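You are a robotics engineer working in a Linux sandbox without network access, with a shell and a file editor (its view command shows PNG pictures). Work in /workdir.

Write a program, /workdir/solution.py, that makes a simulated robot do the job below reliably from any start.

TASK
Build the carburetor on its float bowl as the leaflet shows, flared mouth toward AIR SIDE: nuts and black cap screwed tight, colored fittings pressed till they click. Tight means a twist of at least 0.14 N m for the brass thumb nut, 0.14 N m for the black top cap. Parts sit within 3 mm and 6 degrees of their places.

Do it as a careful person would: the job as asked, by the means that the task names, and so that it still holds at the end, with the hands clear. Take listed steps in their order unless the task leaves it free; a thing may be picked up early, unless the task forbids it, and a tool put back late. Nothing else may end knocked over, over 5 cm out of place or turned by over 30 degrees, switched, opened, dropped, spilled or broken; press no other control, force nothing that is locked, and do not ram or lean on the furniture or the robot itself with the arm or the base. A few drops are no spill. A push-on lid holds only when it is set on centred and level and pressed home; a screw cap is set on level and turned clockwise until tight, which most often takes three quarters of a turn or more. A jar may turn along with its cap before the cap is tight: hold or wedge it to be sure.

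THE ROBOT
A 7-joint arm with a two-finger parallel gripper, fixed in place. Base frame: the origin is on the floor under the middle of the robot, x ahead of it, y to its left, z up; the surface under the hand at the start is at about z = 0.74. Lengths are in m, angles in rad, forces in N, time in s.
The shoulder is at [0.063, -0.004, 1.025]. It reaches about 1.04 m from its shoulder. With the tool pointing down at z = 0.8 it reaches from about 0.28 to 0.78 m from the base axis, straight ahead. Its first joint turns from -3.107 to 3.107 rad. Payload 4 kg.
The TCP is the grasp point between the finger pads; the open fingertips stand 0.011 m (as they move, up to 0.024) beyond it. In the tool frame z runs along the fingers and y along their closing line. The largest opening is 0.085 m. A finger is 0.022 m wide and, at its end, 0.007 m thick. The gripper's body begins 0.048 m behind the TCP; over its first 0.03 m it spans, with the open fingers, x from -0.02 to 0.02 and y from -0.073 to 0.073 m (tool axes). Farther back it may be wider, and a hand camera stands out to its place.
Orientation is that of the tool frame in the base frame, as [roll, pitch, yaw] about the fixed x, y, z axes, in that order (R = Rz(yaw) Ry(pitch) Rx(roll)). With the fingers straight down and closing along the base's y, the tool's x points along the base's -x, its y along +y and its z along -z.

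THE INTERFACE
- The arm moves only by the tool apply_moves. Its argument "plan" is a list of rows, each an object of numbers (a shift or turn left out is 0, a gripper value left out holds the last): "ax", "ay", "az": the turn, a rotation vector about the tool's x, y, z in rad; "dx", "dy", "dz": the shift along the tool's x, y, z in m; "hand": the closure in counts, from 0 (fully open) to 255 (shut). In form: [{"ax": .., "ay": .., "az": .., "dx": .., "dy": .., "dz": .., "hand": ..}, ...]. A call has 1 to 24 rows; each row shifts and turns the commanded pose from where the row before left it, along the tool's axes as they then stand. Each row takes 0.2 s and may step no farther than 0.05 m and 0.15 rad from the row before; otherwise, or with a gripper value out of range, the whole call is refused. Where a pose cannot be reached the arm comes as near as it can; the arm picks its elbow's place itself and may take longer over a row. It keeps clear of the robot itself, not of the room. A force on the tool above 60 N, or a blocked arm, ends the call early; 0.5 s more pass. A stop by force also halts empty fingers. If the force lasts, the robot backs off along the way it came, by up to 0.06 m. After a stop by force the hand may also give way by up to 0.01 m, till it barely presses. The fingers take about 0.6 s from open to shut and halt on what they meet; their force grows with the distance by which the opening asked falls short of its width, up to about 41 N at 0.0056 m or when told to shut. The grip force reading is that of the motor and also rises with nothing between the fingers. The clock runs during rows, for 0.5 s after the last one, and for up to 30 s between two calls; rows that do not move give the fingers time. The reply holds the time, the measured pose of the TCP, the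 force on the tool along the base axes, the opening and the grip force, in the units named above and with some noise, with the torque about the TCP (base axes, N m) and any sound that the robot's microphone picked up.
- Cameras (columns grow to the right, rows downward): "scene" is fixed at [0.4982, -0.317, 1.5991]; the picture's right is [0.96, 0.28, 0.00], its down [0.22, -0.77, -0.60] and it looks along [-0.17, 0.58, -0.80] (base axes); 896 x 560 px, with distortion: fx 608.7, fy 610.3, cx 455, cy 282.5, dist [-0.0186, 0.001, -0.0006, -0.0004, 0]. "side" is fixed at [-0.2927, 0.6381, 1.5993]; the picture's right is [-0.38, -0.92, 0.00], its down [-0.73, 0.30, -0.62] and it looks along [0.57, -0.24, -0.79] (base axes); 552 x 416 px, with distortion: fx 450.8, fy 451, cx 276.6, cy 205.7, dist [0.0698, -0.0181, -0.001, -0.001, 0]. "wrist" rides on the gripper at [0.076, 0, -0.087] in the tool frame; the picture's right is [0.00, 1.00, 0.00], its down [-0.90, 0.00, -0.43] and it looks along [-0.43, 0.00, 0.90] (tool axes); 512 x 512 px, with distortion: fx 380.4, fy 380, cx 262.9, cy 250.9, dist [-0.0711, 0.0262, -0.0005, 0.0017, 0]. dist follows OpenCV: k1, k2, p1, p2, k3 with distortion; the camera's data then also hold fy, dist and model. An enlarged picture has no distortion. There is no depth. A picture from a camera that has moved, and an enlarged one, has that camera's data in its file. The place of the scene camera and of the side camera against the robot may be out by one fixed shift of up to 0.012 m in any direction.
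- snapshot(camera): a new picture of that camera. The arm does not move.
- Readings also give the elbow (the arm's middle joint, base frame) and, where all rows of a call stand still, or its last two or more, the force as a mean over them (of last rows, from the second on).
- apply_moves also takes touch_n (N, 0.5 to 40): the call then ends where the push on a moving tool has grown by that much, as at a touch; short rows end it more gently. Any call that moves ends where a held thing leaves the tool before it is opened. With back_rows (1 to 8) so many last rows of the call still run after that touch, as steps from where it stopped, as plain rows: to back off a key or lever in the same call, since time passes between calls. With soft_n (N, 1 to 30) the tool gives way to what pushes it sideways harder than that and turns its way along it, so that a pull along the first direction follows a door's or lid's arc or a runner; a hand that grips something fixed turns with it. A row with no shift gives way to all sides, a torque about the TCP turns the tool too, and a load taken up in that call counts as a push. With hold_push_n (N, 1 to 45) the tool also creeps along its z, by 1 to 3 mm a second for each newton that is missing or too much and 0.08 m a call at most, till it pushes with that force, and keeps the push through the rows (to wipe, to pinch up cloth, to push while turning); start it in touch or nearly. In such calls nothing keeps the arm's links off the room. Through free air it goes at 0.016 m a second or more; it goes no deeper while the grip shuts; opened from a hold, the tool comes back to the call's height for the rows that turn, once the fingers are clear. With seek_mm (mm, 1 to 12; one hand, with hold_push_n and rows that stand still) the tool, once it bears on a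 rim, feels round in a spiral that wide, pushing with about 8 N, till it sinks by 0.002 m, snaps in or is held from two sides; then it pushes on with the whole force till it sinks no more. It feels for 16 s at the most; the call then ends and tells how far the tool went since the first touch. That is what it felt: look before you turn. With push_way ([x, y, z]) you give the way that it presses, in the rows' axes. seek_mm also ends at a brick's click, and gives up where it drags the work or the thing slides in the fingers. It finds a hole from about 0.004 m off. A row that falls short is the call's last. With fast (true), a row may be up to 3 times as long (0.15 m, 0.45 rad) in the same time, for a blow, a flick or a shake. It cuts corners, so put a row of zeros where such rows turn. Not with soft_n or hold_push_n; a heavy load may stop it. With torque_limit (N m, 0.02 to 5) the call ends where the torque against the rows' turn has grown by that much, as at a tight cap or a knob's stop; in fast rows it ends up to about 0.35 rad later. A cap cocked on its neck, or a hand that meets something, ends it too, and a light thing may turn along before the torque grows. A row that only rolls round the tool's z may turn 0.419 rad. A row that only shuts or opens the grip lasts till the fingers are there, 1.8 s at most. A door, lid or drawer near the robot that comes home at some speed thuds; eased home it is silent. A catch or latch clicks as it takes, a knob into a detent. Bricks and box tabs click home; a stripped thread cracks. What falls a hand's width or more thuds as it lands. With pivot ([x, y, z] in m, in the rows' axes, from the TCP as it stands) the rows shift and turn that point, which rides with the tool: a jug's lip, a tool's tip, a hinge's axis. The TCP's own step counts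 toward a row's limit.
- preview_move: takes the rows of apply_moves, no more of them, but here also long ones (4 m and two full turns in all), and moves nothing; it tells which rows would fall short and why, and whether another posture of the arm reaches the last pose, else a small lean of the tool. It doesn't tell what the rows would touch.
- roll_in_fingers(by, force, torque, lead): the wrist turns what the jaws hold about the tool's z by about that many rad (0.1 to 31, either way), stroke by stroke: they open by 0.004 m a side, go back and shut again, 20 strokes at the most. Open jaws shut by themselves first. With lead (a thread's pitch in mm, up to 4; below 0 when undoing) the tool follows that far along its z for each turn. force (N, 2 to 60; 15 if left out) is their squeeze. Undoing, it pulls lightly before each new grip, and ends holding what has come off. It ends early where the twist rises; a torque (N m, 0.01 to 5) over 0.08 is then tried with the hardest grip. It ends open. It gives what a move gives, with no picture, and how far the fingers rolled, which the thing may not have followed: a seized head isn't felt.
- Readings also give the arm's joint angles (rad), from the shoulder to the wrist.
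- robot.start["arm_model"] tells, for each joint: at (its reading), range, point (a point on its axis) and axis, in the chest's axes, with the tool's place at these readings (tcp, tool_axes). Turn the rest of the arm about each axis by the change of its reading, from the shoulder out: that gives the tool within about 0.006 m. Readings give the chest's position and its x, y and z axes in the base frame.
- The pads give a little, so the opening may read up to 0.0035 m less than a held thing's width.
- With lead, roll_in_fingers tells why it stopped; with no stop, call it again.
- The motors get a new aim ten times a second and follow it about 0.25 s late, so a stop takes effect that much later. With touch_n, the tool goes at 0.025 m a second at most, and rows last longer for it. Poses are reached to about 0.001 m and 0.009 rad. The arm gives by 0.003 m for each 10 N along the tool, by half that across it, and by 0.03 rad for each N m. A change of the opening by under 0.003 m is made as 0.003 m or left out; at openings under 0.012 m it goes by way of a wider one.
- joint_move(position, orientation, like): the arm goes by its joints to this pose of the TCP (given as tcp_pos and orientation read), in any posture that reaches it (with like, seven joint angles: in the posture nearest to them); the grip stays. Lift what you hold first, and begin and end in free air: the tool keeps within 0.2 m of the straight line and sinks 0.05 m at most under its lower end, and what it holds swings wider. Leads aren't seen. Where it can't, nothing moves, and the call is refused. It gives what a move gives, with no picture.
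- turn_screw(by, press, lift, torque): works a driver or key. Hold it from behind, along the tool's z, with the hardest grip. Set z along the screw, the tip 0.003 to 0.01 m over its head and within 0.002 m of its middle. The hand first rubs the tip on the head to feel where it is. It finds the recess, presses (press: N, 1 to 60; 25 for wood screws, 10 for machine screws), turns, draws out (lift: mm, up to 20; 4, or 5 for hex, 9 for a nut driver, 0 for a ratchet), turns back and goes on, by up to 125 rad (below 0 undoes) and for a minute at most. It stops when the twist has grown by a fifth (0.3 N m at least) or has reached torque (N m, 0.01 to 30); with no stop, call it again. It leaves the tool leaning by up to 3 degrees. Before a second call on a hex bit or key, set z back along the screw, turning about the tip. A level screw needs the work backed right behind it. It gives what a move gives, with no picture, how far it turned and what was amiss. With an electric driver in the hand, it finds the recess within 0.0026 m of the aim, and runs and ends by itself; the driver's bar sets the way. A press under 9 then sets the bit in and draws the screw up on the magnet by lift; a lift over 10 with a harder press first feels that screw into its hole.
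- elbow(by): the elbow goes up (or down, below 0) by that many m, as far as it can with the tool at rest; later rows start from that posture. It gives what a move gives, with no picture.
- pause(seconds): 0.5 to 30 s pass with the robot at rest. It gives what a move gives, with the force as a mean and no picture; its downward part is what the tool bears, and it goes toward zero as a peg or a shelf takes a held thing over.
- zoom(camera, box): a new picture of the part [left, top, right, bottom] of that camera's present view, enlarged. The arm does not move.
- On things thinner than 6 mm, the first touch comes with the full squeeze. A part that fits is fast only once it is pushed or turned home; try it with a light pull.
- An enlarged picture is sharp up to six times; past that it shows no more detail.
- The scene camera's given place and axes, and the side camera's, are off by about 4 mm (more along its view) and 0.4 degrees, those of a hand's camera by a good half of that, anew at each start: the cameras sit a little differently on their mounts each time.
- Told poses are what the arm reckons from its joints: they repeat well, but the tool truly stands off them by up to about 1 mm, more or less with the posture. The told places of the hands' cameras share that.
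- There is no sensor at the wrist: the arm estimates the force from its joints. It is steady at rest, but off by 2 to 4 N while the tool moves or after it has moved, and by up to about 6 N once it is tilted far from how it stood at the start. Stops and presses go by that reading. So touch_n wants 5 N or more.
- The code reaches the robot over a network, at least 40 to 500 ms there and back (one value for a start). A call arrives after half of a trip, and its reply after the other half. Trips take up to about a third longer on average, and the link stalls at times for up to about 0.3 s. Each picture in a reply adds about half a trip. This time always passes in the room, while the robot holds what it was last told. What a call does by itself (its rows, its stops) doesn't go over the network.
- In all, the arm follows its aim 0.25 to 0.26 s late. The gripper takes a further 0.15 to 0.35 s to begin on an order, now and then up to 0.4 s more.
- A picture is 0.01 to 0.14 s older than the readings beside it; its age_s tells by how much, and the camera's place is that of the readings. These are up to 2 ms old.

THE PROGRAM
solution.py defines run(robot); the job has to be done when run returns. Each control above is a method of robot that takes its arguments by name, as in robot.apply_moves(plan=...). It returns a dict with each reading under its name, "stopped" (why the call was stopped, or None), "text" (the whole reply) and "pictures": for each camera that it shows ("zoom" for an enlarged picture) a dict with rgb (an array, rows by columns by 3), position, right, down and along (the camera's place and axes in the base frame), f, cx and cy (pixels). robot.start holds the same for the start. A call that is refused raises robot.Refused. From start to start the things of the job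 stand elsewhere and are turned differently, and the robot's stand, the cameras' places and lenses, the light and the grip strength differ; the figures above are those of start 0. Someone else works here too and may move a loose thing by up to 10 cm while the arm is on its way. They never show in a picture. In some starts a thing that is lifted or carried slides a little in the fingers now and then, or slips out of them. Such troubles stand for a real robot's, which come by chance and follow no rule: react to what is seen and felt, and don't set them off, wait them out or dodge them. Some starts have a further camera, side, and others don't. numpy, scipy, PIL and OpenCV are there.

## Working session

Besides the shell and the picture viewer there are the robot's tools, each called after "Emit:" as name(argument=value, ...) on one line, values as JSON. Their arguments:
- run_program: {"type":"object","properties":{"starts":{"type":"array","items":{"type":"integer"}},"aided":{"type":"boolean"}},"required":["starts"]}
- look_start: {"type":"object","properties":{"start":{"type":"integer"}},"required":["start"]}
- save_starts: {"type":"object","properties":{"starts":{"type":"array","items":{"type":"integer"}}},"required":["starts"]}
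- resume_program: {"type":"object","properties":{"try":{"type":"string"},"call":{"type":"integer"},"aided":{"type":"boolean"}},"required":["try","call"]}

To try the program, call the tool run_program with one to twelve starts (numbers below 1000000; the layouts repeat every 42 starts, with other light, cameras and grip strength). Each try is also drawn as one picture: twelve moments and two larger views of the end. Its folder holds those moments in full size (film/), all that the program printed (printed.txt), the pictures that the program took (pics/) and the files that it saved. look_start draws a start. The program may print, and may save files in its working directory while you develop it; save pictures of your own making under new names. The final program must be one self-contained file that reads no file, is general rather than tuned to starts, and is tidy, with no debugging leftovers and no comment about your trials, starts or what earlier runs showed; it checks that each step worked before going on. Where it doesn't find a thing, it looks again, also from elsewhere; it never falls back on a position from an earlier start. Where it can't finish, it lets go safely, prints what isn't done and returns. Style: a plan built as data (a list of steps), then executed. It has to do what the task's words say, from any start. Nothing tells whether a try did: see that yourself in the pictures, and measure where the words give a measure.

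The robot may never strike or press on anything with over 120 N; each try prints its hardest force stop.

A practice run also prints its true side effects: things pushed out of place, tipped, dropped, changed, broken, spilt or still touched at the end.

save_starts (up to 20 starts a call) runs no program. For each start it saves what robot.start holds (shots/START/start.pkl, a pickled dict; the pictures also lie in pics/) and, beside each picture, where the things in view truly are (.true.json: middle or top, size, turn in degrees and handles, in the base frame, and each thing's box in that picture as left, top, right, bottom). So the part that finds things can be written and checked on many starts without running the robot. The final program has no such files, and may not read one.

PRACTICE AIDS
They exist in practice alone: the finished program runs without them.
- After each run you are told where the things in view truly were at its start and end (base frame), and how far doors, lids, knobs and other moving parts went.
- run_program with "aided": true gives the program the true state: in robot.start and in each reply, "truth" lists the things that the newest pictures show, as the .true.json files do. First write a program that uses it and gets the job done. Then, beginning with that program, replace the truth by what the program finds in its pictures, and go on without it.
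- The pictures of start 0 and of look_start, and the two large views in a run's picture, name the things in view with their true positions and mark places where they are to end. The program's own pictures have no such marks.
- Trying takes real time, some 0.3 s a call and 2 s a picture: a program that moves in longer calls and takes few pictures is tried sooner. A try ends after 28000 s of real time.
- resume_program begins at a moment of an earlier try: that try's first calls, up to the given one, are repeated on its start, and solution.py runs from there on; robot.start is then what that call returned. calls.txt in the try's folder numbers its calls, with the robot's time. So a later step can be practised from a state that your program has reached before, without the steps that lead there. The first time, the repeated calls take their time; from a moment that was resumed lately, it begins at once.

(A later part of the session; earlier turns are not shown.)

Emit:
run_program(starts=[120,121,124,126,127,128,129,130,131,133,135,136], aided=true)

```text
start 120: the program ran to its end; ended at 1745 s after 970 calls; force stops 0; side effects: none; picture: runs/046_start120/film.png
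truly, at the start (base frame, m): black float middle [0.278, 0.37, 0.752], turned -112.0 degrees; black float middle [0.441, 0.288, 0.752], turned -143.0 degrees; green bowl gasket middle [0.212, 0.467, 0.755], turned -45.0 degrees; carburetor body middle [0.409, 0.469, 0.779], turned 81.0 degrees; throttle slide middle [0.621, 0.014, 0.769], turned 174.0 degrees; brass jet needle middle [0.694, 0.227, 0.778], turned -45.0 degrees; slide spring middle [0.568, 0.197, 0.752], turned -61.0 degrees; brass thumb nut middle [0.098, 0.469, 0.751], turned -92.0 degrees; brass thumb nut middle [0.169, 0.591, 0.751], turned -3.0 degrees; black top cap middle [0.362, 0.253, 0.758], turned -140.0 degrees; red cable boot middle [0.372, 0.317, 0.748], turned 138.0 degrees; blue choke plunger middle [0.703, 0.276, 0.748], turned 6.0 degrees; yellow vent cap middle [0.778, 0.142, 0.773], turned -45.0 degrees; white fuel inlet middle [0.82, 0.099, 0.779], turned -45.0 degrees
truly, at the end (base frame, m): black float middle [0.587, 0.332, 0.776], turned -45.0 degrees; black float middle [0.565, 0.355, 0.776], turned 136.0 degrees; green bowl gasket middle [0.577, 0.343, 0.793], turned 135.0 degrees; carburetor body middle [0.575, 0.342, 0.834], turned -45.0 degrees; throttle slide middle [0.576, 0.343, 0.836], turned -165.0 degrees; brass jet needle middle [0.577, 0.343, 0.838], turned -34.0 degrees; slide spring middle [0.576, 0.343, 0.872], turned -48.0 degrees; brass thumb nut middle [0.621, 0.298, 0.815], turned -91.0 degrees; brass thumb nut middle [0.531, 0.388, 0.815], turned 68.0 degrees; black top cap middle [0.577, 0.344, 0.882], turned -2.0 degrees; red cable boot middle [0.577, 0.344, 0.903], turned -67.0 degrees; blue choke plunger middle [0.602, 0.369, 0.859], turned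 -115.0 degrees; yellow vent cap middle [0.55, 0.317, 0.859], turned -16.0 degrees; white fuel inlet middle [0.582, 0.31, 0.848], turned 45.0 degrees
Done: first float on its pin
Done: second float on its pin
Done: gasket over the studs
Done: body over the studs
first thumb nut: the thumb nut is no longer at its place
Done: first thumb nut
Done: second thumb nut
Done: white inlet in the side boss
Done: blue choke in the rear boss
Done: yellow vent in the front boss
Done: slide in the tower
Done: needle in the slide
Done: spring in the slide
Done: black cap on the tower
Done: red boot on the cap

start 121: the program ran to its end; ended at 333 s after 132 calls; force stops 0; side effects: none; picture: runs/046_start121/film.png
truly, at the start (base frame, m): black float middle [0.24, 0.754, 0.752], turned -139.0 degrees; black float middle [0.37, 0.685, 0.752], turned -15.0 degrees; green bowl gasket middle [0.141, 0.537, 0.755], turned -45.0 degrees; carburetor body middle [0.394, 0.528, 0.779], turned -84.0 degrees; throttle slide middle [0.859, 0.103, 0.769], turned 20.0 degrees; brass jet needle middle [0.623, 0.298, 0.778], turned -45.0 degrees; slide spring middle [0.561, 0.231, 0.752], turned 142.0 degrees; brass thumb nut middle [0.048, 0.541, 0.751], turned 53.0 degrees; brass thumb nut middle [0.224, 0.35, 0.751], turned 178.0 degrees; black top cap middle [0.64, 0.194, 0.758], turned 47.0 degrees; red cable boot middle [0.74, 0.072, 0.748], turned 15.0 degrees; blue choke plunger middle [0.478, 0.262, 0.748], turned -100.0 degrees; yellow vent cap middle [0.707, 0.212, 0.773], turned -45.0 degrees; white fuel inlet middle [0.75, 0.17, 0.779], turned -45.0 degrees
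truly, at the end (base frame, m): black float middle [0.493, 0.425, 0.776], turned 136.0 degrees; black float middle [0.517, 0.403, 0.776], turned -45.0 degrees; green bowl gasket middle [0.342, 0.504, 0.784], turned -123.0 degrees; carburetor body middle [0.394, 0.528, 0.779], turned -84.0 degrees; throttle slide middle [0.859, 0.103, 0.769], turned 20.0 degrees; brass jet needle middle [0.623, 0.298, 0.778], turned -45.0 degrees; slide spring middle [0.561, 0.231, 0.752], turned 142.0 degrees; brass thumb nut middle [0.048, 0.541, 0.751], turned 53.0 degrees; brass thumb nut middle [0.224, 0.35, 0.751], turned 178.0 degrees; black top cap middle [0.64, 0.194, 0.758], turned 47.0 degrees; red cable boot middle [0.74, 0.072, 0.748], turned 15.0 degrees; blue choke plunger middle [0.478, 0.262, 0.748], turned -100.0 degrees; yellow vent cap middle [0.707, 0.212, 0.773], turned -45.0 degrees; white fuel inlet middle [0.75, 0.17, 0.779], turned -45.0 degrees
Done: first float on its pin
Done: second float on its pin
gasket over the studs: the arm was stopped: the held thing left the tool; the commanded pose is now the measured one
Stopped: the gasket could not be mounted. Not done: gasket over the studs; body over the studs; first thumb nut; second thumb nut; white inlet in the side boss; blue choke in the rear boss; yellow vent in the front boss; slide in the tower; needle in the slide; spring in the slide; black cap on the tower; red boot on the cap.

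start 124: the program ran to its end; ended at 2212 s after 988 calls; force stops 0; side effects: none; picture: runs/046_start124/film.png
truly, at the start (base frame, m): black float middle [0.32, 0.443, 0.752], turned -162.0 degrees; black float middle [0.468, 0.293, 0.752], turned -58.0 degrees; green bowl gasket middle [0.141, 0.608, 0.755], turned -45.0 degrees; carburetor body middle [0.326, 0.632, 0.779], turned -16.0 degrees; throttle slide middle [0.546, 0.339, 0.769], turned -101.0 degrees; brass jet needle middle [0.623, 0.368, 0.778], turned -45.0 degrees; slide spring middle [0.426, 0.438, 0.752], turned 20.0 degrees; brass thumb nut middle [0.159, 0.728, 0.751], turned -155.0 degrees; brass thumb nut middle [0.199, 0.845, 0.751], turned 26.0 degrees; black top cap middle [0.691, 0.182, 0.758], turned -19.0 degrees; red cable boot middle [0.363, 0.303, 0.748], turned -143.0 degrees; blue choke plunger middle [0.369, 0.37, 0.748], turned -148.0 degrees; yellow vent cap middle [0.707, 0.283, 0.773], turned -45.0 degrees; white fuel inlet middle [0.749, 0.241, 0.779], turned -45.0 degrees
truly, at the end (base frame, m): black float middle [0.517, 0.472, 0.776], turned 135.0 degrees; black float middle [0.495, 0.496, 0.776], turned -46.0 degrees; green bowl gasket middle [0.506, 0.484, 0.793], turned -45.0 degrees; carburetor body middle [0.505, 0.483, 0.834], turned -45.0 degrees; throttle slide middle [0.506, 0.485, 0.836], turned -70.0 degrees; slide spring middle [0.507, 0.484, 0.872], turned 6.0 degrees; brass thumb nut middle [0.551, 0.439, 0.815], turned 130.0 degrees; brass thumb nut middle [0.46, 0.53, 0.815], turned -69.0 degrees; black top cap middle [0.506, 0.484, 0.882], turned 108.0 degrees; red cable boot middle [0.506, 0.484, 0.903], turned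 -33.0 degrees; blue choke plunger middle [0.532, 0.51, 0.859], turned -21.0 degrees; yellow vent cap middle [0.479, 0.457, 0.859], turned -30.0 degrees; white fuel inlet middle [0.512, 0.45, 0.848], turned 30.0 degrees
Done: first float on its pin
Done: second float on its pin
Done: gasket over the studs
Done: body over the studs
Done: first thumb nut
Done: second thumb nut
Done: white inlet in the side boss
Done: blue choke in the rear boss
Done: yellow vent in the front boss
Done: slide in the tower
Done: needle in the slide
Done: spring in the slide
Done: black cap on the tower
Done: red boot on the cap

start 126: the program ran to its end; ended at 2006 s after 1067 calls; force stops 0; side effects: none; picture: runs/046_start126/film.png
truly, at the start (base frame, m): black float middle [0.199, 0.536, 0.752], turned -26.0 degrees; black float middle [0.05, 0.708, 0.752], turned -46.0 degrees; green bowl gasket middle [0.071, 0.537, 0.755], turned -45.0 degrees; carburetor body middle [0.216, 0.371, 0.779], turned -81.0 degrees; throttle slide middle [0.566, 0.161, 0.769], turned 58.0 degrees; brass jet needle middle [0.553, 0.298, 0.778], turned -45.0 degrees; slide spring middle [0.381, 0.256, 0.752], turned 115.0 degrees; brass thumb nut middle [0.269, 0.567, 0.751], turned 107.0 degrees; brass thumb nut middle [0.181, 0.668, 0.751], turned -107.0 degrees; black top cap middle [0.617, 0.038, 0.758], turned -176.0 degrees; red cable boot middle [0.482, 0.135, 0.748], turned -155.0 degrees; blue choke plunger middle [0.341, 0.217, 0.748], turned -100.0 degrees; yellow vent cap middle [0.636, 0.212, 0.773], turned -45.0 degrees; white fuel inlet middle [0.679, 0.17, 0.779], turned -45.0 degrees
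truly, at the end (base frame, m): black float middle [0.447, 0.402, 0.776], turned -44.0 degrees; black float middle [0.423, 0.425, 0.776], turned -46.0 degrees; green bowl gasket middle [0.435, 0.413, 0.793], turned -45.0 degrees; carburetor body middle [0.433, 0.412, 0.834], turned -45.0 degrees; throttle slide middle [0.435, 0.414, 0.836], turned 84.0 degrees; brass jet needle middle [0.435, 0.414, 0.838], turned -36.0 degrees; slide spring middle [0.435, 0.414, 0.872], turned 124.0 degrees; brass thumb nut middle [0.39, 0.459, 0.815], turned -68.0 degrees; brass thumb nut middle [0.48, 0.368, 0.815], turned -53.0 degrees; black top cap middle [0.435, 0.414, 0.882], turned 22.0 degrees; red cable boot middle [0.435, 0.414, 0.903], turned 165.0 degrees; blue choke plunger middle [0.46, 0.439, 0.859], turned -82.0 degrees; yellow vent cap middle [0.408, 0.387, 0.859], turned -44.0 degrees; white fuel inlet middle [0.44, 0.38, 0.848], turned 60.0 degrees
first float on its pin: the float is no longer at its place
Done: first float on its pin
Done: second float on its pin
Done: gasket over the studs
Done: body over the studs
Done: first thumb nut
Done: second thumb nut
Done: white inlet in the side boss
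Done: blue choke in the rear boss
Done: yellow vent in the front boss
slide in the tower: the throttle slide slipped out of the fingers
Done: slide in the tower
Done: needle in the slide
Done: spring in the slide
Done: black cap on the tower
Done: red boot on the cap

start 127: the program ran to its end; ended at 2133 s after 984 calls; force stops 0; side effects: none; picture: runs/046_start127/film.png
truly, at the start (base frame, m): black float middle [0.403, 0.534, 0.752], turned 122.0 degrees; black float middle [0.379, 0.111, 0.752], turned -113.0 degrees; green bowl gasket middle [0.144, 0.462, 0.755], turned -43.0 degrees; carburetor body middle [0.285, 0.379, 0.779], turned 57.0 degrees; throttle slide middle [0.495, 0.029, 0.769], turned 47.0 degrees; brass jet needle middle [0.623, 0.227, 0.778], turned -45.0 degrees; slide spring middle [0.415, 0.354, 0.752], turned -129.0 degrees; brass thumb nut middle [0.258, 0.241, 0.751], turned -161.0 degrees; brass thumb nut middle [0.352, 0.484, 0.751], turned -21.0 degrees; black top cap middle [0.395, 0.246, 0.758], turned -68.0 degrees; red cable boot middle [0.468, 0.114, 0.748], turned -150.0 degrees; blue choke plunger middle [0.633, 0.34, 0.748], turned 76.0 degrees; yellow vent cap middle [0.707, 0.142, 0.773], turned -45.0 degrees; white fuel inlet middle [0.75, 0.099, 0.779], turned -45.0 degrees
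truly, at the end (base frame, m): black float middle [0.494, 0.355, 0.776], turned 134.0 degrees; black float middle [0.516, 0.331, 0.776], turned -42.0 degrees; green bowl gasket middle [0.506, 0.343, 0.793], turned 135.0 degrees; carburetor body middle [0.505, 0.342, 0.834], turned -45.0 degrees; throttle slide middle [0.506, 0.343, 0.836], turned 93.0 degrees; brass jet needle middle [0.506, 0.343, 0.838], turned 36.0 degrees; slide spring middle [0.506, 0.343, 0.872], turned -115.0 degrees; brass thumb nut middle [0.551, 0.298, 0.815], turned -80.0 degrees; brass thumb nut middle [0.46, 0.388, 0.815], turned -82.0 degrees; black top cap middle [0.506, 0.344, 0.882], turned 105.0 degrees; red cable boot middle [0.506, 0.344, 0.903], turned 152.0 degrees; blue choke plunger middle [0.531, 0.369, 0.859], turned -77.0 degrees; yellow vent cap middle [0.479, 0.317, 0.859], turned -15.0 degrees; white fuel inlet middle [0.512, 0.31, 0.848], turned 59.0 degrees
Done: first float on its pin
Done: second float on its pin
Done: gasket over the studs
Done: body over the studs
Done: first thumb nut
Done: second thumb nut
Done: white inlet in the side boss
Done: blue choke in the rear boss
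Done: yellow vent in the front boss
Done: slide in the tower
Done: needle in the slide
Done: spring in the slide
Done: black cap on the tower
Done: red boot on the cap

start 128: the program ran to its end; ended at 2150 s after 1066 calls; force stops 0; side effects: none; picture: runs/046_start128/film.png
truly, at the start (base frame, m): black float middle [0.255, 0.58, 0.752], turned -64.0 degrees; black float middle [-0.049, 0.537, 0.752], turned 90.0 degrees; green bowl gasket middle [0.034, 0.576, 0.755], turned -40.0 degrees; carburetor body middle [0.343, 0.276, 0.779], turned -169.0 degrees; throttle slide middle [0.637, 0.314, 0.769], turned -27.0 degrees; brass jet needle middle [0.517, 0.333, 0.778], turned -45.0 degrees; slide spring middle [0.765, 0.163, 0.752], turned -107.0 degrees; brass thumb nut middle [0.316, 0.434, 0.751], turned 79.0 degrees; brass thumb nut middle [0.329, 0.566, 0.751], turned -121.0 degrees; black top cap middle [0.499, 0.127, 0.758], turned -31.0 degrees; red cable boot middle [0.478, 0.576, 0.748], turned -150.0 degrees; blue choke plunger middle [0.484, 0.247, 0.748], turned -11.0 degrees; yellow vent cap middle [0.601, 0.248, 0.773], turned -45.0 degrees; white fuel inlet middle [0.643, 0.205, 0.779], turned -45.0 degrees
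truly, at the end (base frame, m): black float middle [0.388, 0.461, 0.776], turned -46.0 degrees; black float middle [0.411, 0.437, 0.776], turned -45.0 degrees; green bowl gasket middle [0.399, 0.449, 0.793], turned -45.0 degrees; carburetor body middle [0.398, 0.448, 0.834], turned -45.0 degrees; throttle slide middle [0.4, 0.449, 0.836], turned 51.0 degrees; brass jet needle middle [0.399, 0.449, 0.838], turned -20.0 degrees; slide spring middle [0.401, 0.449, 0.872], turned -64.0 degrees; brass thumb nut middle [0.354, 0.494, 0.815], turned -126.0 degrees; brass thumb nut middle [0.445, 0.404, 0.815], turned -82.0 degrees; black top cap middle [0.399, 0.449, 0.881], turned 92.0 degrees; red cable boot middle [0.399, 0.449, 0.903], turned -44.0 degrees; blue choke plunger middle [0.425, 0.475, 0.859], turned -54.0 degrees; yellow vent cap middle [0.373, 0.422, 0.859], turned -36.0 degrees; white fuel inlet middle [0.405, 0.415, 0.848], turned 29.0 degrees
Done: first float on its pin
Done: second float on its pin
Done: gasket over the studs
Done: body over the studs
Done: first thumb nut
Done: second thumb nut
Done: white inlet in the side boss
Done: blue choke in the rear boss
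Done: yellow vent in the front boss
Done: slide in the tower
Done: needle in the slide
Done: spring in the slide
Done: black cap on the tower
Done: red boot on the cap

start 129: the program ran to its end; ended at 1832 s after 952 calls; force stops 0; side effects: none; picture: runs/046_start129/film.png
truly, at the start (base frame, m): black float middle [0.511, 0.31, 0.752], turned 14.0 degrees; black float middle [0.283, 0.446, 0.752], turned -1.0 degrees; green bowl gasket middle [0.141, 0.608, 0.755], turned -45.0 degrees; carburetor body middle [0.413, 0.589, 0.779], turned 90.0 degrees; throttle slide middle [0.505, 0.162, 0.769], turned 14.0 degrees; brass jet needle middle [0.623, 0.368, 0.778], turned -45.0 degrees; slide spring middle [0.535, 0.228, 0.752], turned 21.0 degrees; brass thumb nut middle [0.353, 0.47, 0.751], turned -141.0 degrees; brass thumb nut middle [0.261, 0.69, 0.751], turned 52.0 degrees; black top cap middle [0.412, 0.316, 0.758], turned -10.0 degrees; red cable boot middle [0.466, 0.276, 0.748], turned -69.0 degrees; blue choke plunger middle [0.815, 0.203, 0.748], turned -155.0 degrees; yellow vent cap middle [0.707, 0.283, 0.773], turned -45.0 degrees; white fuel inlet middle [0.749, 0.241, 0.779], turned -45.0 degrees
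truly, at the end (base frame, m): black float middle [0.517, 0.472, 0.776], turned -46.0 degrees; black float middle [0.494, 0.496, 0.776], turned -46.0 degrees; green bowl gasket middle [0.506, 0.485, 0.794], turned -45.0 degrees; carburetor body middle [0.504, 0.484, 0.834], turned -45.0 degrees; throttle slide middle [0.505, 0.162, 0.769], turned 14.0 degrees; brass jet needle middle [0.623, 0.368, 0.778], turned -45.0 degrees; slide spring middle [0.535, 0.228, 0.752], turned 21.0 degrees; brass thumb nut middle [0.46, 0.53, 0.815], turned -53.0 degrees; brass thumb nut middle [0.459, 0.531, 0.845], turned 108.0 degrees; black top cap middle [0.412, 0.316, 0.758], turned -10.0 degrees; red cable boot middle [0.466, 0.276, 0.748], turned -69.0 degrees; blue choke plunger middle [0.815, 0.203, 0.748], turned -155.0 degrees; yellow vent cap middle [0.707, 0.283, 0.773], turned -45.0 degrees; white fuel inlet middle [0.749, 0.241, 0.779], turned -45.0 degrees
Done: first float on its pin
Done: second float on its pin
Done: gasket over the studs
Done: body over the studs
first thumb nut: row 1 steps farther than a row can; nothing moved
first thumb nut: the thumb nut does not go into its place
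first thumb nut: the thumb nut does not go into its place
Done: first thumb nut
Stopped: the thumb nut was not found. Not done: second thumb nut; white inlet in the side boss; blue choke in the rear boss; yellow vent in the front boss; slide in the tower; needle in the slide; spring in the slide; black cap on the tower; red boot on the cap.

start 130: the program ran to its end; ended at 1759 s after 1007 calls; force stops 0; side effects: none; picture: runs/046_start130/film.png
truly, at the start (base frame, m): black float middle [0.41, 0.265, 0.752], turned 121.0 degrees; black float middle [0.084, 0.661, 0.752], turned 119.0 degrees; green bowl gasket middle [0.106, 0.502, 0.755], turned -45.0 degrees; carburetor body middle [0.29, 0.398, 0.779], turned 114.0 degrees; throttle slide middle [0.477, 0.24, 0.769], turned 73.0 degrees; brass jet needle middle [0.588, 0.262, 0.778], turned -45.0 degrees; slide spring middle [0.326, 0.228, 0.752], turned 92.0 degrees; brass thumb nut middle [0.287, 0.65, 0.751], turned 24.0 degrees; brass thumb nut middle [0.471, 0.494, 0.751], turned -60.0 degrees; black top cap middle [0.769, 0.182, 0.758], turned -29.0 degrees; red cable boot middle [0.585, 0.301, 0.748], turned -70.0 degrees; blue choke plunger middle [0.623, 0.066, 0.748], turned -101.0 degrees; yellow vent cap middle [0.672, 0.177, 0.773], turned -45.0 degrees; white fuel inlet middle [0.714, 0.134, 0.779], turned -45.0 degrees
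truly, at the end (base frame, m): black float middle [0.482, 0.367, 0.776], turned 134.0 degrees; black float middle [0.459, 0.39, 0.776], turned 133.0 degrees; green bowl gasket middle [0.47, 0.379, 0.793], turned 135.0 degrees; carburetor body middle [0.469, 0.377, 0.834], turned -45.0 degrees; throttle slide middle [0.47, 0.379, 0.836], turned 86.0 degrees; brass jet needle middle [0.47, 0.379, 0.838], turned 36.0 degrees; slide spring middle [0.471, 0.379, 0.872], turned 93.0 degrees; brass thumb nut middle [0.515, 0.333, 0.815], turned -80.0 degrees; brass thumb nut middle [0.425, 0.424, 0.815], turned -65.0 degrees; black top cap middle [0.47, 0.379, 0.882], turned 134.0 degrees; red cable boot middle [0.47, 0.379, 0.903], turned -44.0 degrees; blue choke plunger middle [0.496, 0.404, 0.859], turned -66.0 degrees; yellow vent cap middle [0.443, 0.352, 0.859], turned -45.0 degrees; white fuel inlet middle [0.476, 0.345, 0.848], turned 30.0 degrees
Done: first float on its pin
Done: second float on its pin
Done: gasket over the studs
Done: body over the studs
Done: first thumb nut
Done: second thumb nut
Done: white inlet in the side boss
Done: blue choke in the rear boss
Done: yellow vent in the front boss
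Done: slide in the tower
Done: needle in the slide
Done: spring in the slide
Done: black cap on the tower
Done: red boot on the cap

start 131: the program ran to its end; ended at 1897 s after 1051 calls; force stops 0; side effects: none; picture: runs/046_start131/film.png
truly, at the start (base frame, m): black float middle [0.46, -0.085, 0.752], turned -82.0 degrees; black float middle [0.334, -0.007, 0.752], turned -139.0 degrees; green bowl gasket middle [0.38, 0.33, 0.755], turned -90.0 degrees; carburetor body middle [0.483, 0.119, 0.779], turned -169.0 degrees; throttle slide middle [0.362, -0.225, 0.769], turned 15.0 degrees; brass jet needle middle [0.551, -0.181, 0.778], turned -90.0 degrees; slide spring middle [0.44, -0.392, 0.752], turned -54.0 degrees; brass thumb nut middle [0.441, -0.007, 0.751], turned 156.0 degrees; brass thumb nut middle [0.345, 0.154, 0.751], turned -126.0 degrees; black top cap middle [0.525, -0.477, 0.758], turned 64.0 degrees; red cable boot middle [0.486, -0.139, 0.748], turned 55.0 degrees; blue choke plunger middle [0.623, -0.163, 0.748], turned 175.0 degrees; yellow vent cap middle [0.55, -0.3, 0.773], turned -90.0 degrees; white fuel inlet middle [0.55, -0.36, 0.779], turned -90.0 degrees
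truly, at the end (base frame, m): black float middle [0.551, 0.001, 0.776], turned -89.0 degrees; black float middle [0.55, -0.032, 0.776], turned -92.0 degrees; green bowl gasket middle [0.55, -0.015, 0.793], turned 90.0 degrees; carburetor body middle [0.548, -0.015, 0.834], turned -90.0 degrees; throttle slide middle [0.549, -0.015, 0.836], turned 46.0 degrees; brass jet needle middle [0.549, -0.015, 0.838], turned -135.0 degrees; slide spring middle [0.551, -0.015, 0.872], turned -10.0 degrees; brass thumb nut middle [0.55, -0.079, 0.815], turned -143.0 degrees; brass thumb nut middle [0.55, 0.049, 0.815], turned -125.0 degrees; black top cap middle [0.55, -0.015, 0.882], turned -103.0 degrees; red cable boot middle [0.55, -0.015, 0.903], turned 131.0 degrees; blue choke plunger middle [0.586, -0.015, 0.859], turned -143.0 degrees; yellow vent cap middle [0.512, -0.015, 0.859], turned -60.0 degrees; white fuel inlet middle [0.53, -0.043, 0.848], turned 0.0 degrees
Done: first float on its pin
Done: second float on its pin
Done: gasket over the studs
Done: body over the studs
Done: first thumb nut
Done: second thumb nut
Done: white inlet in the side boss
Done: blue choke in the rear boss
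Done: yellow vent in the front boss
Done: slide in the tower
Done: needle in the slide
Done: spring in the slide
Done: black cap on the tower
Done: red boot on the cap

start 133: the program ran to its end; ended at 1860 s after 963 calls; force stops 0; side effects: none; picture: runs/046_start133/film.png
truly, at the start (base frame, m): black float middle [0.184, 0.317, 0.752], turned 160.0 degrees; black float middle [0.194, 0.705, 0.752], turned -73.0 degrees; green bowl gasket middle [0.072, 0.536, 0.755], turned -40.0 degrees; carburetor body middle [0.271, 0.549, 0.779], turned -113.0 degrees; throttle slide middle [0.746, 0.226, 0.769], turned -58.0 degrees; brass jet needle middle [0.553, 0.298, 0.778], turned -45.0 degrees; slide spring middle [0.27, 0.26, 0.752], turned -165.0 degrees; brass thumb nut middle [0.274, 0.742, 0.751], turned 37.0 degrees; brass thumb nut middle [0.086, 0.424, 0.751], turned -147.0 degrees; black top cap middle [0.337, 0.301, 0.758], turned -102.0 degrees; red cable boot middle [0.675, 0.208, 0.748], turned 140.0 degrees; blue choke plunger middle [0.455, 0.099, 0.748], turned -144.0 degrees; yellow vent cap middle [0.636, 0.212, 0.773], turned -45.0 degrees; white fuel inlet middle [0.679, 0.17, 0.779], turned -45.0 degrees
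truly, at the end (base frame, m): black float middle [0.423, 0.426, 0.776], turned 136.0 degrees; black float middle [0.447, 0.402, 0.776], turned -44.0 degrees; green bowl gasket middle [0.435, 0.413, 0.793], turned -45.0 degrees; carburetor body middle [0.433, 0.412, 0.834], turned -45.0 degrees; throttle slide middle [0.435, 0.414, 0.836], turned -31.0 degrees; brass jet needle middle [0.435, 0.414, 0.838], turned -36.0 degrees; slide spring middle [0.435, 0.413, 0.872], turned -166.0 degrees; brass thumb nut middle [0.39, 0.459, 0.815], turned -88.0 degrees; brass thumb nut middle [0.48, 0.368, 0.815], turned -85.0 degrees; black top cap middle [0.435, 0.413, 0.882], turned 66.0 degrees; red cable boot middle [0.435, 0.413, 0.903], turned 163.0 degrees; blue choke plunger middle [0.46, 0.439, 0.859], turned -2.0 degrees; yellow vent cap middle [0.408, 0.387, 0.859], turned -59.0 degrees; white fuel inlet middle [0.44, 0.38, 0.848], turned 60.0 degrees
Done: first float on its pin
Done: second float on its pin
Done: gasket over the studs
Done: body over the studs
Done: first thumb nut
Done: second thumb nut
Done: white inlet in the side boss
Done: blue choke in the rear boss
Done: yellow vent in the front boss
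Done: slide in the tower
Done: needle in the slide
Done: spring in the slide
Done: black cap on the tower
Done: red boot on the cap

start 135: the program ran to its end; ended at 331 s after 135 calls; force stops 0; side effects: none; picture: runs/046_start135/film.png
truly, at the start (base frame, m): black float middle [0.457, 0.273, 0.752], turned 68.0 degrees; black float middle [0.336, 0.381, 0.752], turned 151.0 degrees; green bowl gasket middle [0.035, 0.573, 0.755], turned -45.0 degrees; carburetor body middle [0.213, 0.572, 0.779], turned 38.0 degrees; throttle slide middle [0.736, 0.175, 0.769], turned -70.0 degrees; brass jet needle middle [0.517, 0.333, 0.778], turned -45.0 degrees; slide spring middle [0.537, 0.379, 0.752], turned 142.0 degrees; brass thumb nut middle [0.174, 0.436, 0.751], turned 115.0 degrees; brass thumb nut middle [0.199, 0.696, 0.751], turned 111.0 degrees; black top cap middle [0.483, 0.108, 0.758], turned -67.0 degrees; red cable boot middle [0.238, 0.261, 0.748], turned 140.0 degrees; blue choke plunger middle [0.458, 0.175, 0.748], turned -85.0 degrees; yellow vent cap middle [0.601, 0.247, 0.773], turned -45.0 degrees; white fuel inlet middle [0.643, 0.205, 0.779], turned -45.0 degrees
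truly, at the end (base frame, m): black float middle [0.389, 0.461, 0.776], turned 135.0 degrees; black float middle [0.411, 0.437, 0.776], turned 135.0 degrees; green bowl gasket middle [0.268, 0.54, 0.786], turned -36.0 degrees; carburetor body middle [0.213, 0.572, 0.779], turned 38.0 degrees; throttle slide middle [0.736, 0.175, 0.769], turned -70.0 degrees; brass jet needle middle [0.517, 0.333, 0.778], turned -45.0 degrees; slide spring middle [0.537, 0.379, 0.752], turned 142.0 degrees; brass thumb nut middle [0.174, 0.436, 0.751], turned 115.0 degrees; brass thumb nut middle [0.199, 0.696, 0.751], turned 111.0 degrees; black top cap middle [0.483, 0.108, 0.758], turned -67.0 degrees; red cable boot middle [0.238, 0.261, 0.748], turned 140.0 degrees; blue choke plunger middle [0.458, 0.175, 0.748], turned -85.0 degrees; yellow vent cap middle [0.601, 0.247, 0.773], turned -45.0 degrees; white fuel inlet middle [0.643, 0.205, 0.779], turned -45.0 degrees
Done: first float on its pin
Done: second float on its pin
gasket over the studs: the arm was stopped: the held thing left the tool; the commanded pose is now the measured one
Stopped: the gasket could not be mounted. Not done: gasket over the studs; body over the studs; first thumb nut; second thumb nut; white inlet in the side boss; blue choke in the rear boss; yellow vent in the front boss; slide in the tower; needle in the slide; spring in the slide; black cap on the tower; red boot on the cap.

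start 136: the program ran to its end; ended at 1738 s after 987 calls; force stops 0; side effects: none; picture: runs/046_start136/film.png
truly, at the start (base frame, m): black float middle [0.399, 0.254, 0.752], turned -120.0 degrees; black float middle [0.273, 0.427, 0.752], turned -100.0 degrees; green bowl gasket middle [0.141, 0.467, 0.755], turned -45.0 degrees; carburetor body middle [0.379, 0.453, 0.779], turned 138.0 degrees; throttle slide middle [0.57, 0.144, 0.769], turned 122.0 degrees; brass jet needle middle [0.623, 0.227, 0.778], turned -45.0 degrees; slide spring middle [0.709, 0.039, 0.752], turned 170.0 degrees; brass thumb nut middle [0.148, 0.618, 0.751], turned 144.0 degrees; brass thumb nut middle [0.45, 0.524, 0.751], turned 110.0 degrees; black top cap middle [0.449, 0.076, 0.758], turned 7.0 degrees; red cable boot middle [0.574, 0.0, 0.748], turned 94.0 degrees; blue choke plunger middle [0.346, 0.317, 0.748], turned -126.0 degrees; yellow vent cap middle [0.707, 0.142, 0.773], turned -45.0 degrees; white fuel inlet middle [0.75, 0.099, 0.779], turned -45.0 degrees
truly, at the end (base frame, m): black float middle [0.516, 0.332, 0.776], turned -44.0 degrees; black float middle [0.495, 0.355, 0.776], turned -44.0 degrees; green bowl gasket middle [0.506, 0.343, 0.793], turned 135.0 degrees; carburetor body middle [0.504, 0.342, 0.834], turned -45.0 degrees; throttle slide middle [0.506, 0.343, 0.836], turned 150.0 degrees; brass jet needle middle [0.506, 0.344, 0.838], turned 36.0 degrees; slide spring middle [0.506, 0.343, 0.872], turned -145.0 degrees; brass thumb nut middle [0.551, 0.298, 0.815], turned -88.0 degrees; brass thumb nut middle [0.46, 0.388, 0.815], turned -78.0 degrees; black top cap middle [0.506, 0.343, 0.882], turned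 179.0 degrees; red cable boot middle [0.506, 0.343, 0.903], turned -71.0 degrees; blue choke plunger middle [0.531, 0.369, 0.859], turned 81.0 degrees; yellow vent cap middle [0.479, 0.316, 0.859], turned -31.0 degrees; white fuel inlet middle [0.511, 0.309, 0.848], turned 45.0 degrees
Done: first float on its pin
Done: second float on its pin
Done: gasket over the studs
Done: body over the studs
Done: first thumb nut
Done: second thumb nut
Done: white inlet in the side boss
blue choke in the rear boss: the blue choke plunger is no longer at its place
Done: blue choke in the rear boss
Done: yellow vent in the front boss
Done: slide in the tower
Done: needle in the slide
Done: spring in the slide
Done: black cap on the tower
Done: red boot on the cap
```

```bash
cd /workdir; for s in 121 135; do echo "#### $s"; awk '/^== 2 /{f=1} f' runs/046_start$s/log.txt | cut -c1-170 | head -45; done
```

```text
#### 121
== 2 gasket over the studs call 106 cpu 71 wall 590
  107 joint {} z=160.6 F=[-0.3  2.6  1.6] tz=0.150 w=32.8 g=0  
  109 joint {} z=150.5 F=[-1.5  1.2  2.3] tz=-0.040 w=32.8 g=0  
# examine gasket [(0.59, 0.84, 1.0), (0.58, 0.83, 1.0)]
# grasp (56, 0, -3.5, 0, 0) 0
  111 apply {'n': 1, 'hand': 54} z=150.7 F=[-1.6  1.2  2.1] tz=-0.040 w=67.6 g=0  
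  112 joint {} z=93.9 F=[-0.8  1.2  2.6] tz=0.070 w=67.6 g=0  
# confirm 0.89 [ 0.4  0.4 -0. ]
  114 apply {'n': 2} z=67.4 F=[-1.7  1.6  2. ] tz=0.100 w=67.6 g=0  
  115 apply {'touch_n': 6, 'n': 14} z=28.9 F=[-2.   2.2  3.4] tz=0.100 w=67.6 g=0  
# confirm 0.86 [-0.1 -0.1  0. ]
# off [ 0.1 -0.7 -0.2]
  117 apply {'n': 1, 'hand': 93} z=29.1 F=[-1.9  2.5  3.4] tz=0.100 w=56.0 g=17  
  118 apply {'n': 2} z=38.7 F=[-0.5  2.5 -1.4] tz=0.040 w=56.0 g=17  
  119 apply {'n': 6} z=73.7 F=[-0.7  2.  -0.5] tz=0.050 w=56.0 g=18  
# hold 0.90 [-0.1  0.3 -0.   0.1  0.3 -0. ]
#   err [ 0.6  0.4 -0.9] tilt 0/0 
  121 joint {} z=119.2 F=[-1.5  2.6 -0.8] tz=0.120 w=56.0 g=17  
  122 joint {} z=118.6 F=[0.  0.7 1.1] tz=0.000 w=53.9 g=0 the held thing left the tool 
# trouble the arm was stopped: the held thing left the tool; the commanded pose is now the measured one
  123 apply {'n': 4} z=189.4 F=[-1.   2.4 -0.6] tz=0.040 w=53.9 g=0  
  124 apply {'n': 4} z=259.0 F=[-2.3  1.8  1.2] tz=0.100 w=53.9 g=0  
  125 apply {'n': 4} z=328.7 F=[-0.9  1.2 -0.3] tz=-0.010 w=53.9 g=0  
  126 apply {'n': 5} z=373.4 F=[-2.6  0.8 -0.5] tz=0.120 w=53.9 g=0  
# truth green bowl gasket [-179.3  -52.7] z [0, 89] tilt 35 yaw -77.9
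  127 apply {'n': 4} z=416.0 F=[-2.3  1.6  1.1] tz=-0.020 w=53.9 g=0  {'out of reach, approached as far as the arm can': 'row 3 (row 3: joint 6 at its end (1 is at the sh
  128 apply {'n': 4} z=418.9 F=[-0.8  2.3  0.6] tz=-0.090 w=53.9 g=0  {'out of reach, approached as far as the arm can': 'row 1 (row 1: joint 6 at its end (1 is at the sh
  129 apply {'n': 4} z=422.6 F=[-0.3  2.4 -0.2] tz=-0.080 w=53.9 g=0  {'out of reach, approached as far as the arm can': 'row 1 (row 1: joint 6 at its end (1 is at the sh
  130 apply {'n': 5} z=425.5 F=[-2.   2.3  0.3] tz=-0.110 w=53.9 g=0  {'out of reach, approached as far as the arm can': 'row 1 (row 1: joint 6 at its end (1 is at the sh
  131 joint {} z=329.1 F=[-0.6  2.4  1. ] tz=0.110 w=53.9 g=0  
cpu 72 calls 131 wall 643 {'apply_moves': array([43., 71.,  0.]), 'joint_move': array([ 42., 167.,   0.]), 'snapshot': array([11., 18., 11.]), 'zoom': array([35., 44., 35
#### 135
== 2 gasket over the studs call 107 cpu 75 wall 591
  108 joint {} z=158.7 F=[-0.2  0.2 -0.5] tz=0.190 w=19.7 g=0  
  110 joint {} z=149.0 F=[-0.4  1.  -0.2] tz=0.140 w=19.7 g=0  
# examine gasket [(0.63, 0.87, 1.0), (0.64, 0.87, 1.0)]
# grasp (56, 0, -3.5, 0, 0) 0
  112 apply {'n': 1, 'hand': 54} z=149.3 F=[-0.4  0.2 -0.9] tz=0.200 w=67.7 g=0  
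  113 joint {} z=94.3 F=[-0.6  0.6 -0.7] tz=0.130 w=67.7 g=0  
# confirm 0.91 [-0.2 -0.1 -0. ]
  115 apply {'n': 2} z=68.6 F=[ 0.4 -0.4 -0.6] tz=0.090 w=67.7 g=0  
  116 apply {'touch_n': 6, 'n': 14} z=29.5 F=[-0.5  0.7 -0.8] tz=0.060 w=67.7 g=0  
# confirm 0.92 [ 0.1 -0.1  0. ]
# off [ 0.1  0.  -0.4]
  118 apply {'n': 1, 'hand': 93} z=29.9 F=[-0.5  0.5 -0.6] tz=0.050 w=56.1 g=18  
  119 apply {'n': 2} z=40.6 F=[ 0.2 -0.2 -0.2] tz=-0.040 w=56.1 g=17  
  120 apply {'n': 6} z=75.2 F=[-0.9  0.4 -0.4] tz=-0.020 w=56.1 g=18  
# hold 0.93 [-0.  -0.4 -0.   0.1  0.2 -0.2]
#   err [-0.7 -0.1 -0.6] tilt 0/0 
  122 joint {} z=119.5 F=[ 1.3 -0.1  0.1] tz=0.070 w=56.1 g=17  
  123 joint {} z=119.5 F=[ 1.9 -1.6 -0.4] tz=0.090 w=54.4 g=0 the held thing left the tool 
# trouble the arm was stopped: the held thing left the tool; the commanded pose is now the measured one
  124 apply {'n': 4} z=190.0 F=[ 0.4  1.6 -1.4] tz=0.010 w=54.4 g=0  
  125 apply {'n': 4} z=259.5 F=[-0.5  0.5 -0.5] tz=0.060 w=54.4 g=0  
  126 apply {'n': 4} z=329.4 F=[-0.8 -1.6 -0.6] tz=0.010 w=54.4 g=0  
  127 apply {'n': 5} z=373.5 F=[-0.2  0.7 -1.4] tz=0.060 w=54.4 g=0  
# truth green bowl gasket [-157.3  -26.1] z [0, 92] tilt 36 yaw 8.3
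  128 apply {'n': 4} z=434.3 F=[-0.6 -0.5 -0.1] tz=0.060 w=54.4 g=0  {'out of reach, approached as far as the arm can': 'row 4 (row 4: joint 6 at its end (1 is at the sho
  129 apply {'n': 4} z=443.4 F=[ 0.  -0.5 -0.8] tz=0.100 w=54.4 g=0  {'out of reach, approached as far as the arm can': 'row 1 (row 1: joint 6 at its end (1 is at the sho
  130 apply {'n': 4} z=452.8 F=[-0.2  0.1 -0.8] tz=0.100 w=54.4 g=0  {'out of reach, approached as far as the arm can': 'row 1 (row 1: joint 6 at its end (1 is at the sho
  131 apply {'n': 5} z=462.5 F=[-0.1 -0.3 -1.2] tz=-0.030 w=54.4 g=0  {'out of reach, approached as far as the arm can': 'row 2 (row 2: joint 6 at its end (1 is at the sh
  132 joint {} z=329.3 F=[-0.1  2.  -0.1] tz=0.100 w=54.4 g=0  
cpu 75 calls 132 wall 644 {'apply_moves': array([45., 75.,  0.]), 'joint_move': array([ 41., 163.,   0.]), 'snapshot': array([11., 18., 11.]), 'zoom': array([35., 43., 35
```

View /workdir/runs/046_start121/film.png

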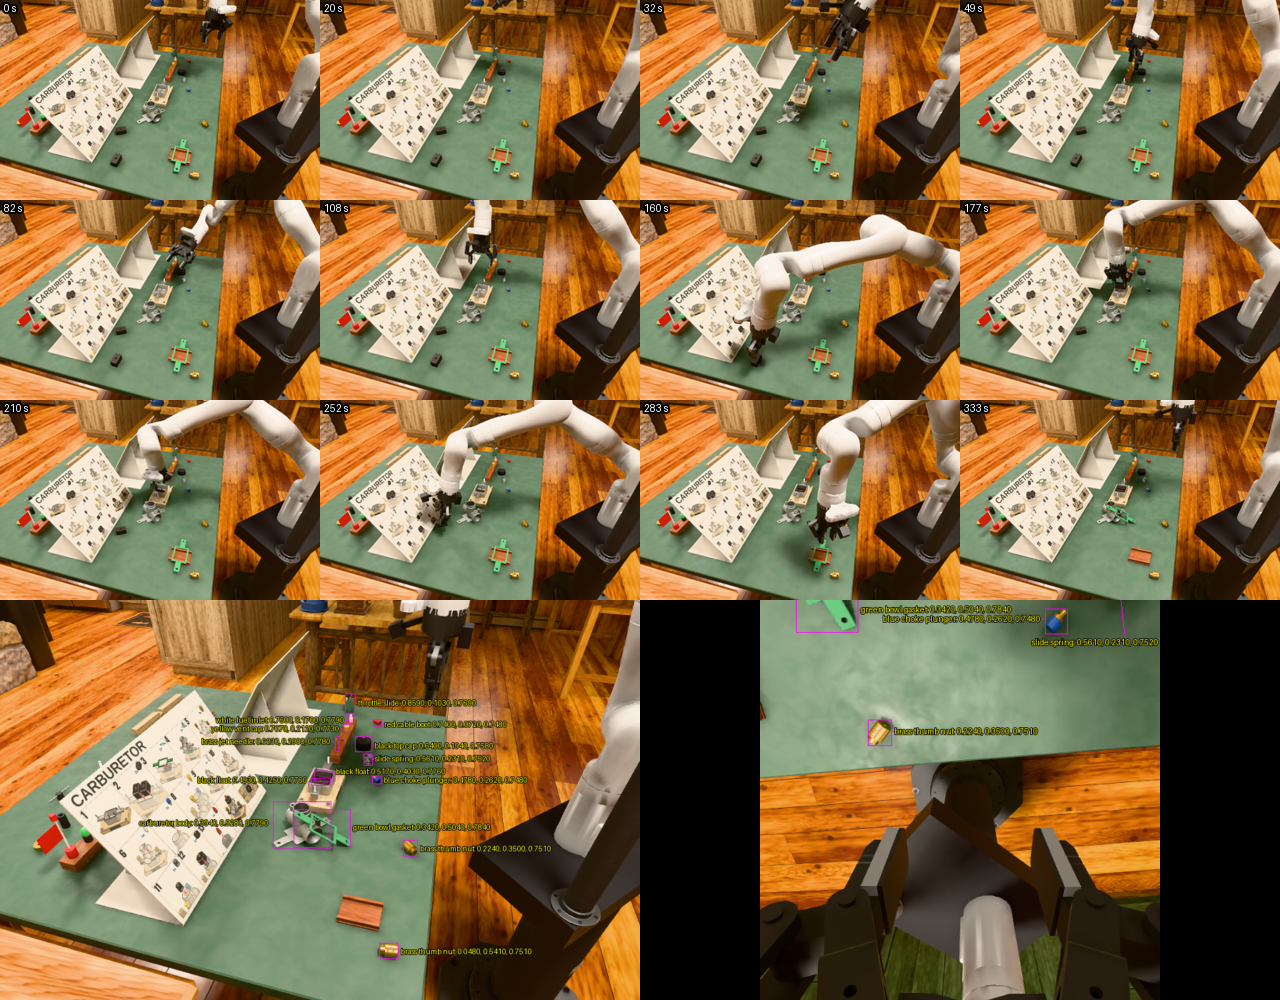

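```bash
cd /workdir; echo "#### 126"; grep -B8 -A6 "trouble.*slipped" runs/046_start126/log.txt | cut -c1-150;  echo "#### 129"; awk '/^== 4 /{f=1} f' runs/046_start129/log.txt | grep -vE "^#   err|^# onto" | cut -c1-150 | head -60
```

```text
#### 126
# confirm 0.90 [-0.   0.1  0. ]
  816 apply {'n': 2} z=108.6 F=[-1.2  0.2  1.9] tz=0.140 w=43.6 g=0  
  817 apply {'touch_n': 6, 'n': 14} z=69.4 F=[-0.7  0.7  1.8] tz=0.020 w=43.6 g=0  
# confirm 0.90 [ 0.2 -0.2 -0. ]
# off [-0.1 -0.4 -0.5]
  819 apply {'n': 1, 'hand': 183} z=69.4 F=[-0.3  0.4  2.4] tz=-0.060 w=32.0 g=39  
  820 apply {'n': 2} z=79.4 F=[-0.7  0.7  0.7] tz=0.060 w=32.0 g=39  
  821 apply {'n': 6} z=113.9 F=[-1.3  0.1  2. ] tz=0.050 w=24.0 g=0 stopped in row 6: the held thing left the tool 
# trouble the throttle slide slipped out of the fingers
  822 apply {'n': 5} z=159.3 F=[-0.7 -0.4  1.3] tz=0.010 w=24.4 g=0  
  823 apply {'n': 1, 'hand': 0} z=159.1 F=[-0.7 -0.3  1.6] tz=0.010 w=85.2 g=0  
  824 joint {} z=210.8 F=[-1.3 -1.4  1.4] tz=-0.040 w=85.2 g=0  
  826 joint {} z=192.7 F=[-1.5 -0.9  0.9] tz=0.040 w=85.2 g=0  
  828 joint {} z=133.7 F=[-0.9 -0.3  1. ] tz=-0.050 w=85.2 g=0  
  830 joint {} z=128.7 F=[-0.6  0.3  1.7] tz=0.020 w=85.2 g=0  
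#### 129
== 4 first thumb nut call 162 cpu 75 wall 695
  163 joint {} z=98.4 F=[ 0.7 -0.1  0.3] tz=-0.040 w=47.3 g=0  
  165 joint {} z=95.7 F=[-0.6 -0.1  0.7] tz=-0.150 w=47.3 g=0  
# examine thumb nut [(0.84, 0.97, 0.0), (0.28, 0.46, 1.0), (0.84, 0.97, 0.0), (0.34, 0.53, -1.0), (0.44, 0.55, 0.0), (0.37, 0.47, -0.0)]
# grasp (22, -90, 11.5, 4, 0) 0
  167 apply {'n': 1, 'hand': 156} z=95.7 F=[-0.6 -1.   0.1] tz=-0.160 w=33.1 g=0  
  168 joint {} z=95.0 F=[ 0.  -1.3  0. ] tz=-0.100 w=33.1 g=0  
# confirm 0.99 [ 0.2  0.2 -0. ]
  170 apply {'n': 2} z=67.8 F=[ 0.9 -0.5 -0.5] tz=-0.100 w=33.1 g=0  
  171 apply {'touch_n': 6, 'n': 13} z=28.6 F=[-0.5  0.5  1.1] tz=0.020 w=33.1 g=0  
# confirm 0.95 [-0.2 -0.1  0. ]
# off [ 0.2 -0.6 -1.1]
  173 apply {'n': 1, 'hand': 213} z=28.3 F=[-0.4  0.2  1. ] tz=-0.010 w=22.1 g=47  
  174 apply {'n': 2} z=39.0 F=[-0.2 -1.2 -1.8] tz=-0.250 w=22.1 g=47  
  175 apply {'n': 6} z=74.0 F=[-1.7 -0.3 -0.7] tz=-0.170 w=22.1 g=47  
# hold 1.00 [-0.2  0.   0.1  0.   0.5  0. ]
  177 joint {} z=42.7 F=[ 1.6 -0.7 -2.3] tz=-0.250 w=22.1 g=47  
# hold 0.96 [-0.2  0.   0.1  0.   0.6  0.1]
  179 apply {'n': 3} z=31.5 F=[ 0.5  1.  -0.6] tz=-0.150 w=22.1 g=47  
# hold 0.97 [-0.2  0.   0.2  0.   0.6  0.1]
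  181 apply {'n': 1} z=29.4 F=[ 0.6  1.8 -0.6] tz=-0.100 w=21.6 g=47  
  182 apply {'touch_n': 6, 'n': 3} z=27.5 F=[-1.2 -0.6  1.5] tz=-0.080 w=22.1 g=46  
# over -0.18
  183 apply {'n': 1, 'hand': 165} z=27.0 F=[-0.6  0.4  3.4] tz=-0.210 w=30.5 g=0  
  184 apply {'n': 6} z=70.1 F=[ 0.6  0.4 -0.2] tz=-0.300 w=30.5 g=0  
  185 joint {} z=99.5 F=[ 0.1  0.5 -2.1] tz=-0.060 w=30.5 g=0  
  187 joint {} z=95.4 F=[-0.9 -0.6 -0.1] tz=-0.200 w=30.5 g=0  
# examine thumb nut [(0.41, 0.47, 0.0), (0.28, 0.41, 1.0), (0.86, 0.98, 0.0), (0.5, 0.66, -1.0), (0.38, 0.47, -0.0), (0.43, 0.55, -0.0)]
# grasp (22, -60, 11.5, 2.5, 0) 0
  189 apply {'n': 1, 'hand': 156} z=95.4 F=[ 0.2 -0.6 -0.2] tz=-0.090 w=33.1 g=0  
  190 joint {} z=84.2 F=[-0.3  0.2 -1.1] tz=0.050 w=33.1 g=0  
# confirm 1.00 [-0.1  0.  -0. ]
  192 apply {'n': 2} z=61.8 F=[-1.2 -0.2 -1. ] tz=0.090 w=33.1 g=0  
  193 apply {'touch_n': 6, 'n': 13} z=28.6 F=[0.  0.6 0.9] tz=-0.010 w=33.1 g=0  
# confirm 0.98 [ 0.1  0.1 -0. ]
# off [ 0.1 -0.2  0.1]
  195 apply {'n': 1, 'hand': 213} z=28.6 F=[0.2 0.3 0.6] tz=-0.010 w=21.6 g=47  
  196 apply {'n': 2} z=38.1 F=[-0.1  1.  -1.5] tz=0.020 w=21.6 g=47  
  197 apply {'n': 6} z=68.8 F=[ 1.6  1.1 -2.3] tz=-0.030 w=21.6 g=46  
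# hold 1.00 [ 0.  -0.  -0.1  0.  -0.2  0. ]
  199 joint {} z=138.9 F=[-1.1  2.6 -2.2] tz=-0.190 w=21.6 g=47  
  - joint_move REFUSED it found no way there; nothing moved [ 1.7  1.   0.   1.3  0.9  1.5 -2.4] [1.4 0.6 0.  1.7 0.7 0.7 1.5]
  200 apply {'n': 24} z=115.5 F=[ 0.8  2.1 -4.1] tz=-0.080 w=21.6 g=46  
  201 apply {'n': 17} z=126.8 F=[ 1.2  0.4 -2.4] tz=-0.090 w=21.6 g=47  
  202 joint {} z=35.0 F=[ 0.1 -0.2 -3.2] tz=0.040 w=21.6 g=47  
# hold 1.00 [-0.2 -0.   0.1 -0.  -0.1 -0. ]
  204 apply {'n': 2} z=25.6 F=[ 0.   0.6 -2.2] tz=-0.010 w=21.6 g=47  
# hold 0.98 [-0.2 -0.   0.1 -0.  -0.2 -0. ]
  206 apply {'n': 1} z=23.0 F=[-1.1 -1.5 -3. ] tz=0.280 w=21.6 g=46  
  207 apply {'touch_n': 6, 'n': 1} z=21.7 F=[-0.8 -0.2 -2.1] tz=0.170 w=21.6 g=47  
# over 0.89
  208 apply {'n': 1, 'hand': 166} z=21.7 F=[-0.9 -0.1 -1.3] tz=0.150 w=29.5 g=0  
  209 apply {'n': 6} z=45.0 F=[ 0.4  1.2 -2.7] tz=-0.150 w=29.5 g=0  
  210 joint {} z=119.6 F=[-0.8 -0.7 -2.4] tz=0.190 w=29.5 g=0  
  211 joint {} z=122.0 F=[-1.3 -1.2  1. ] tz=-0.050 w=29.5 g=0  
  212 joint {} z=103.5 F=[-0.1  0.5  0.2] tz=-0.010 w=29.5 g=0  
  214 joint {} z=99.2 F=[ 0.4 -1.7  0.5] tz=0.190 w=29.5 g=0  
# examine thumb nut [(0.57, 0.97, 1.0), (0.16, 0.28, 1.0), (0.13, 0.29, -0.0), (0.2, 0.34, -1.0), (0.11, 0.26, 0.0)]
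# grasp (22, 0, 16.0, 0, 0) 0
  216 apply {'n': 1, 'hand': 156} z=99.3 F=[ 0.4 -1.7  0.5] tz=0.190 w=32.9 g=0  
```

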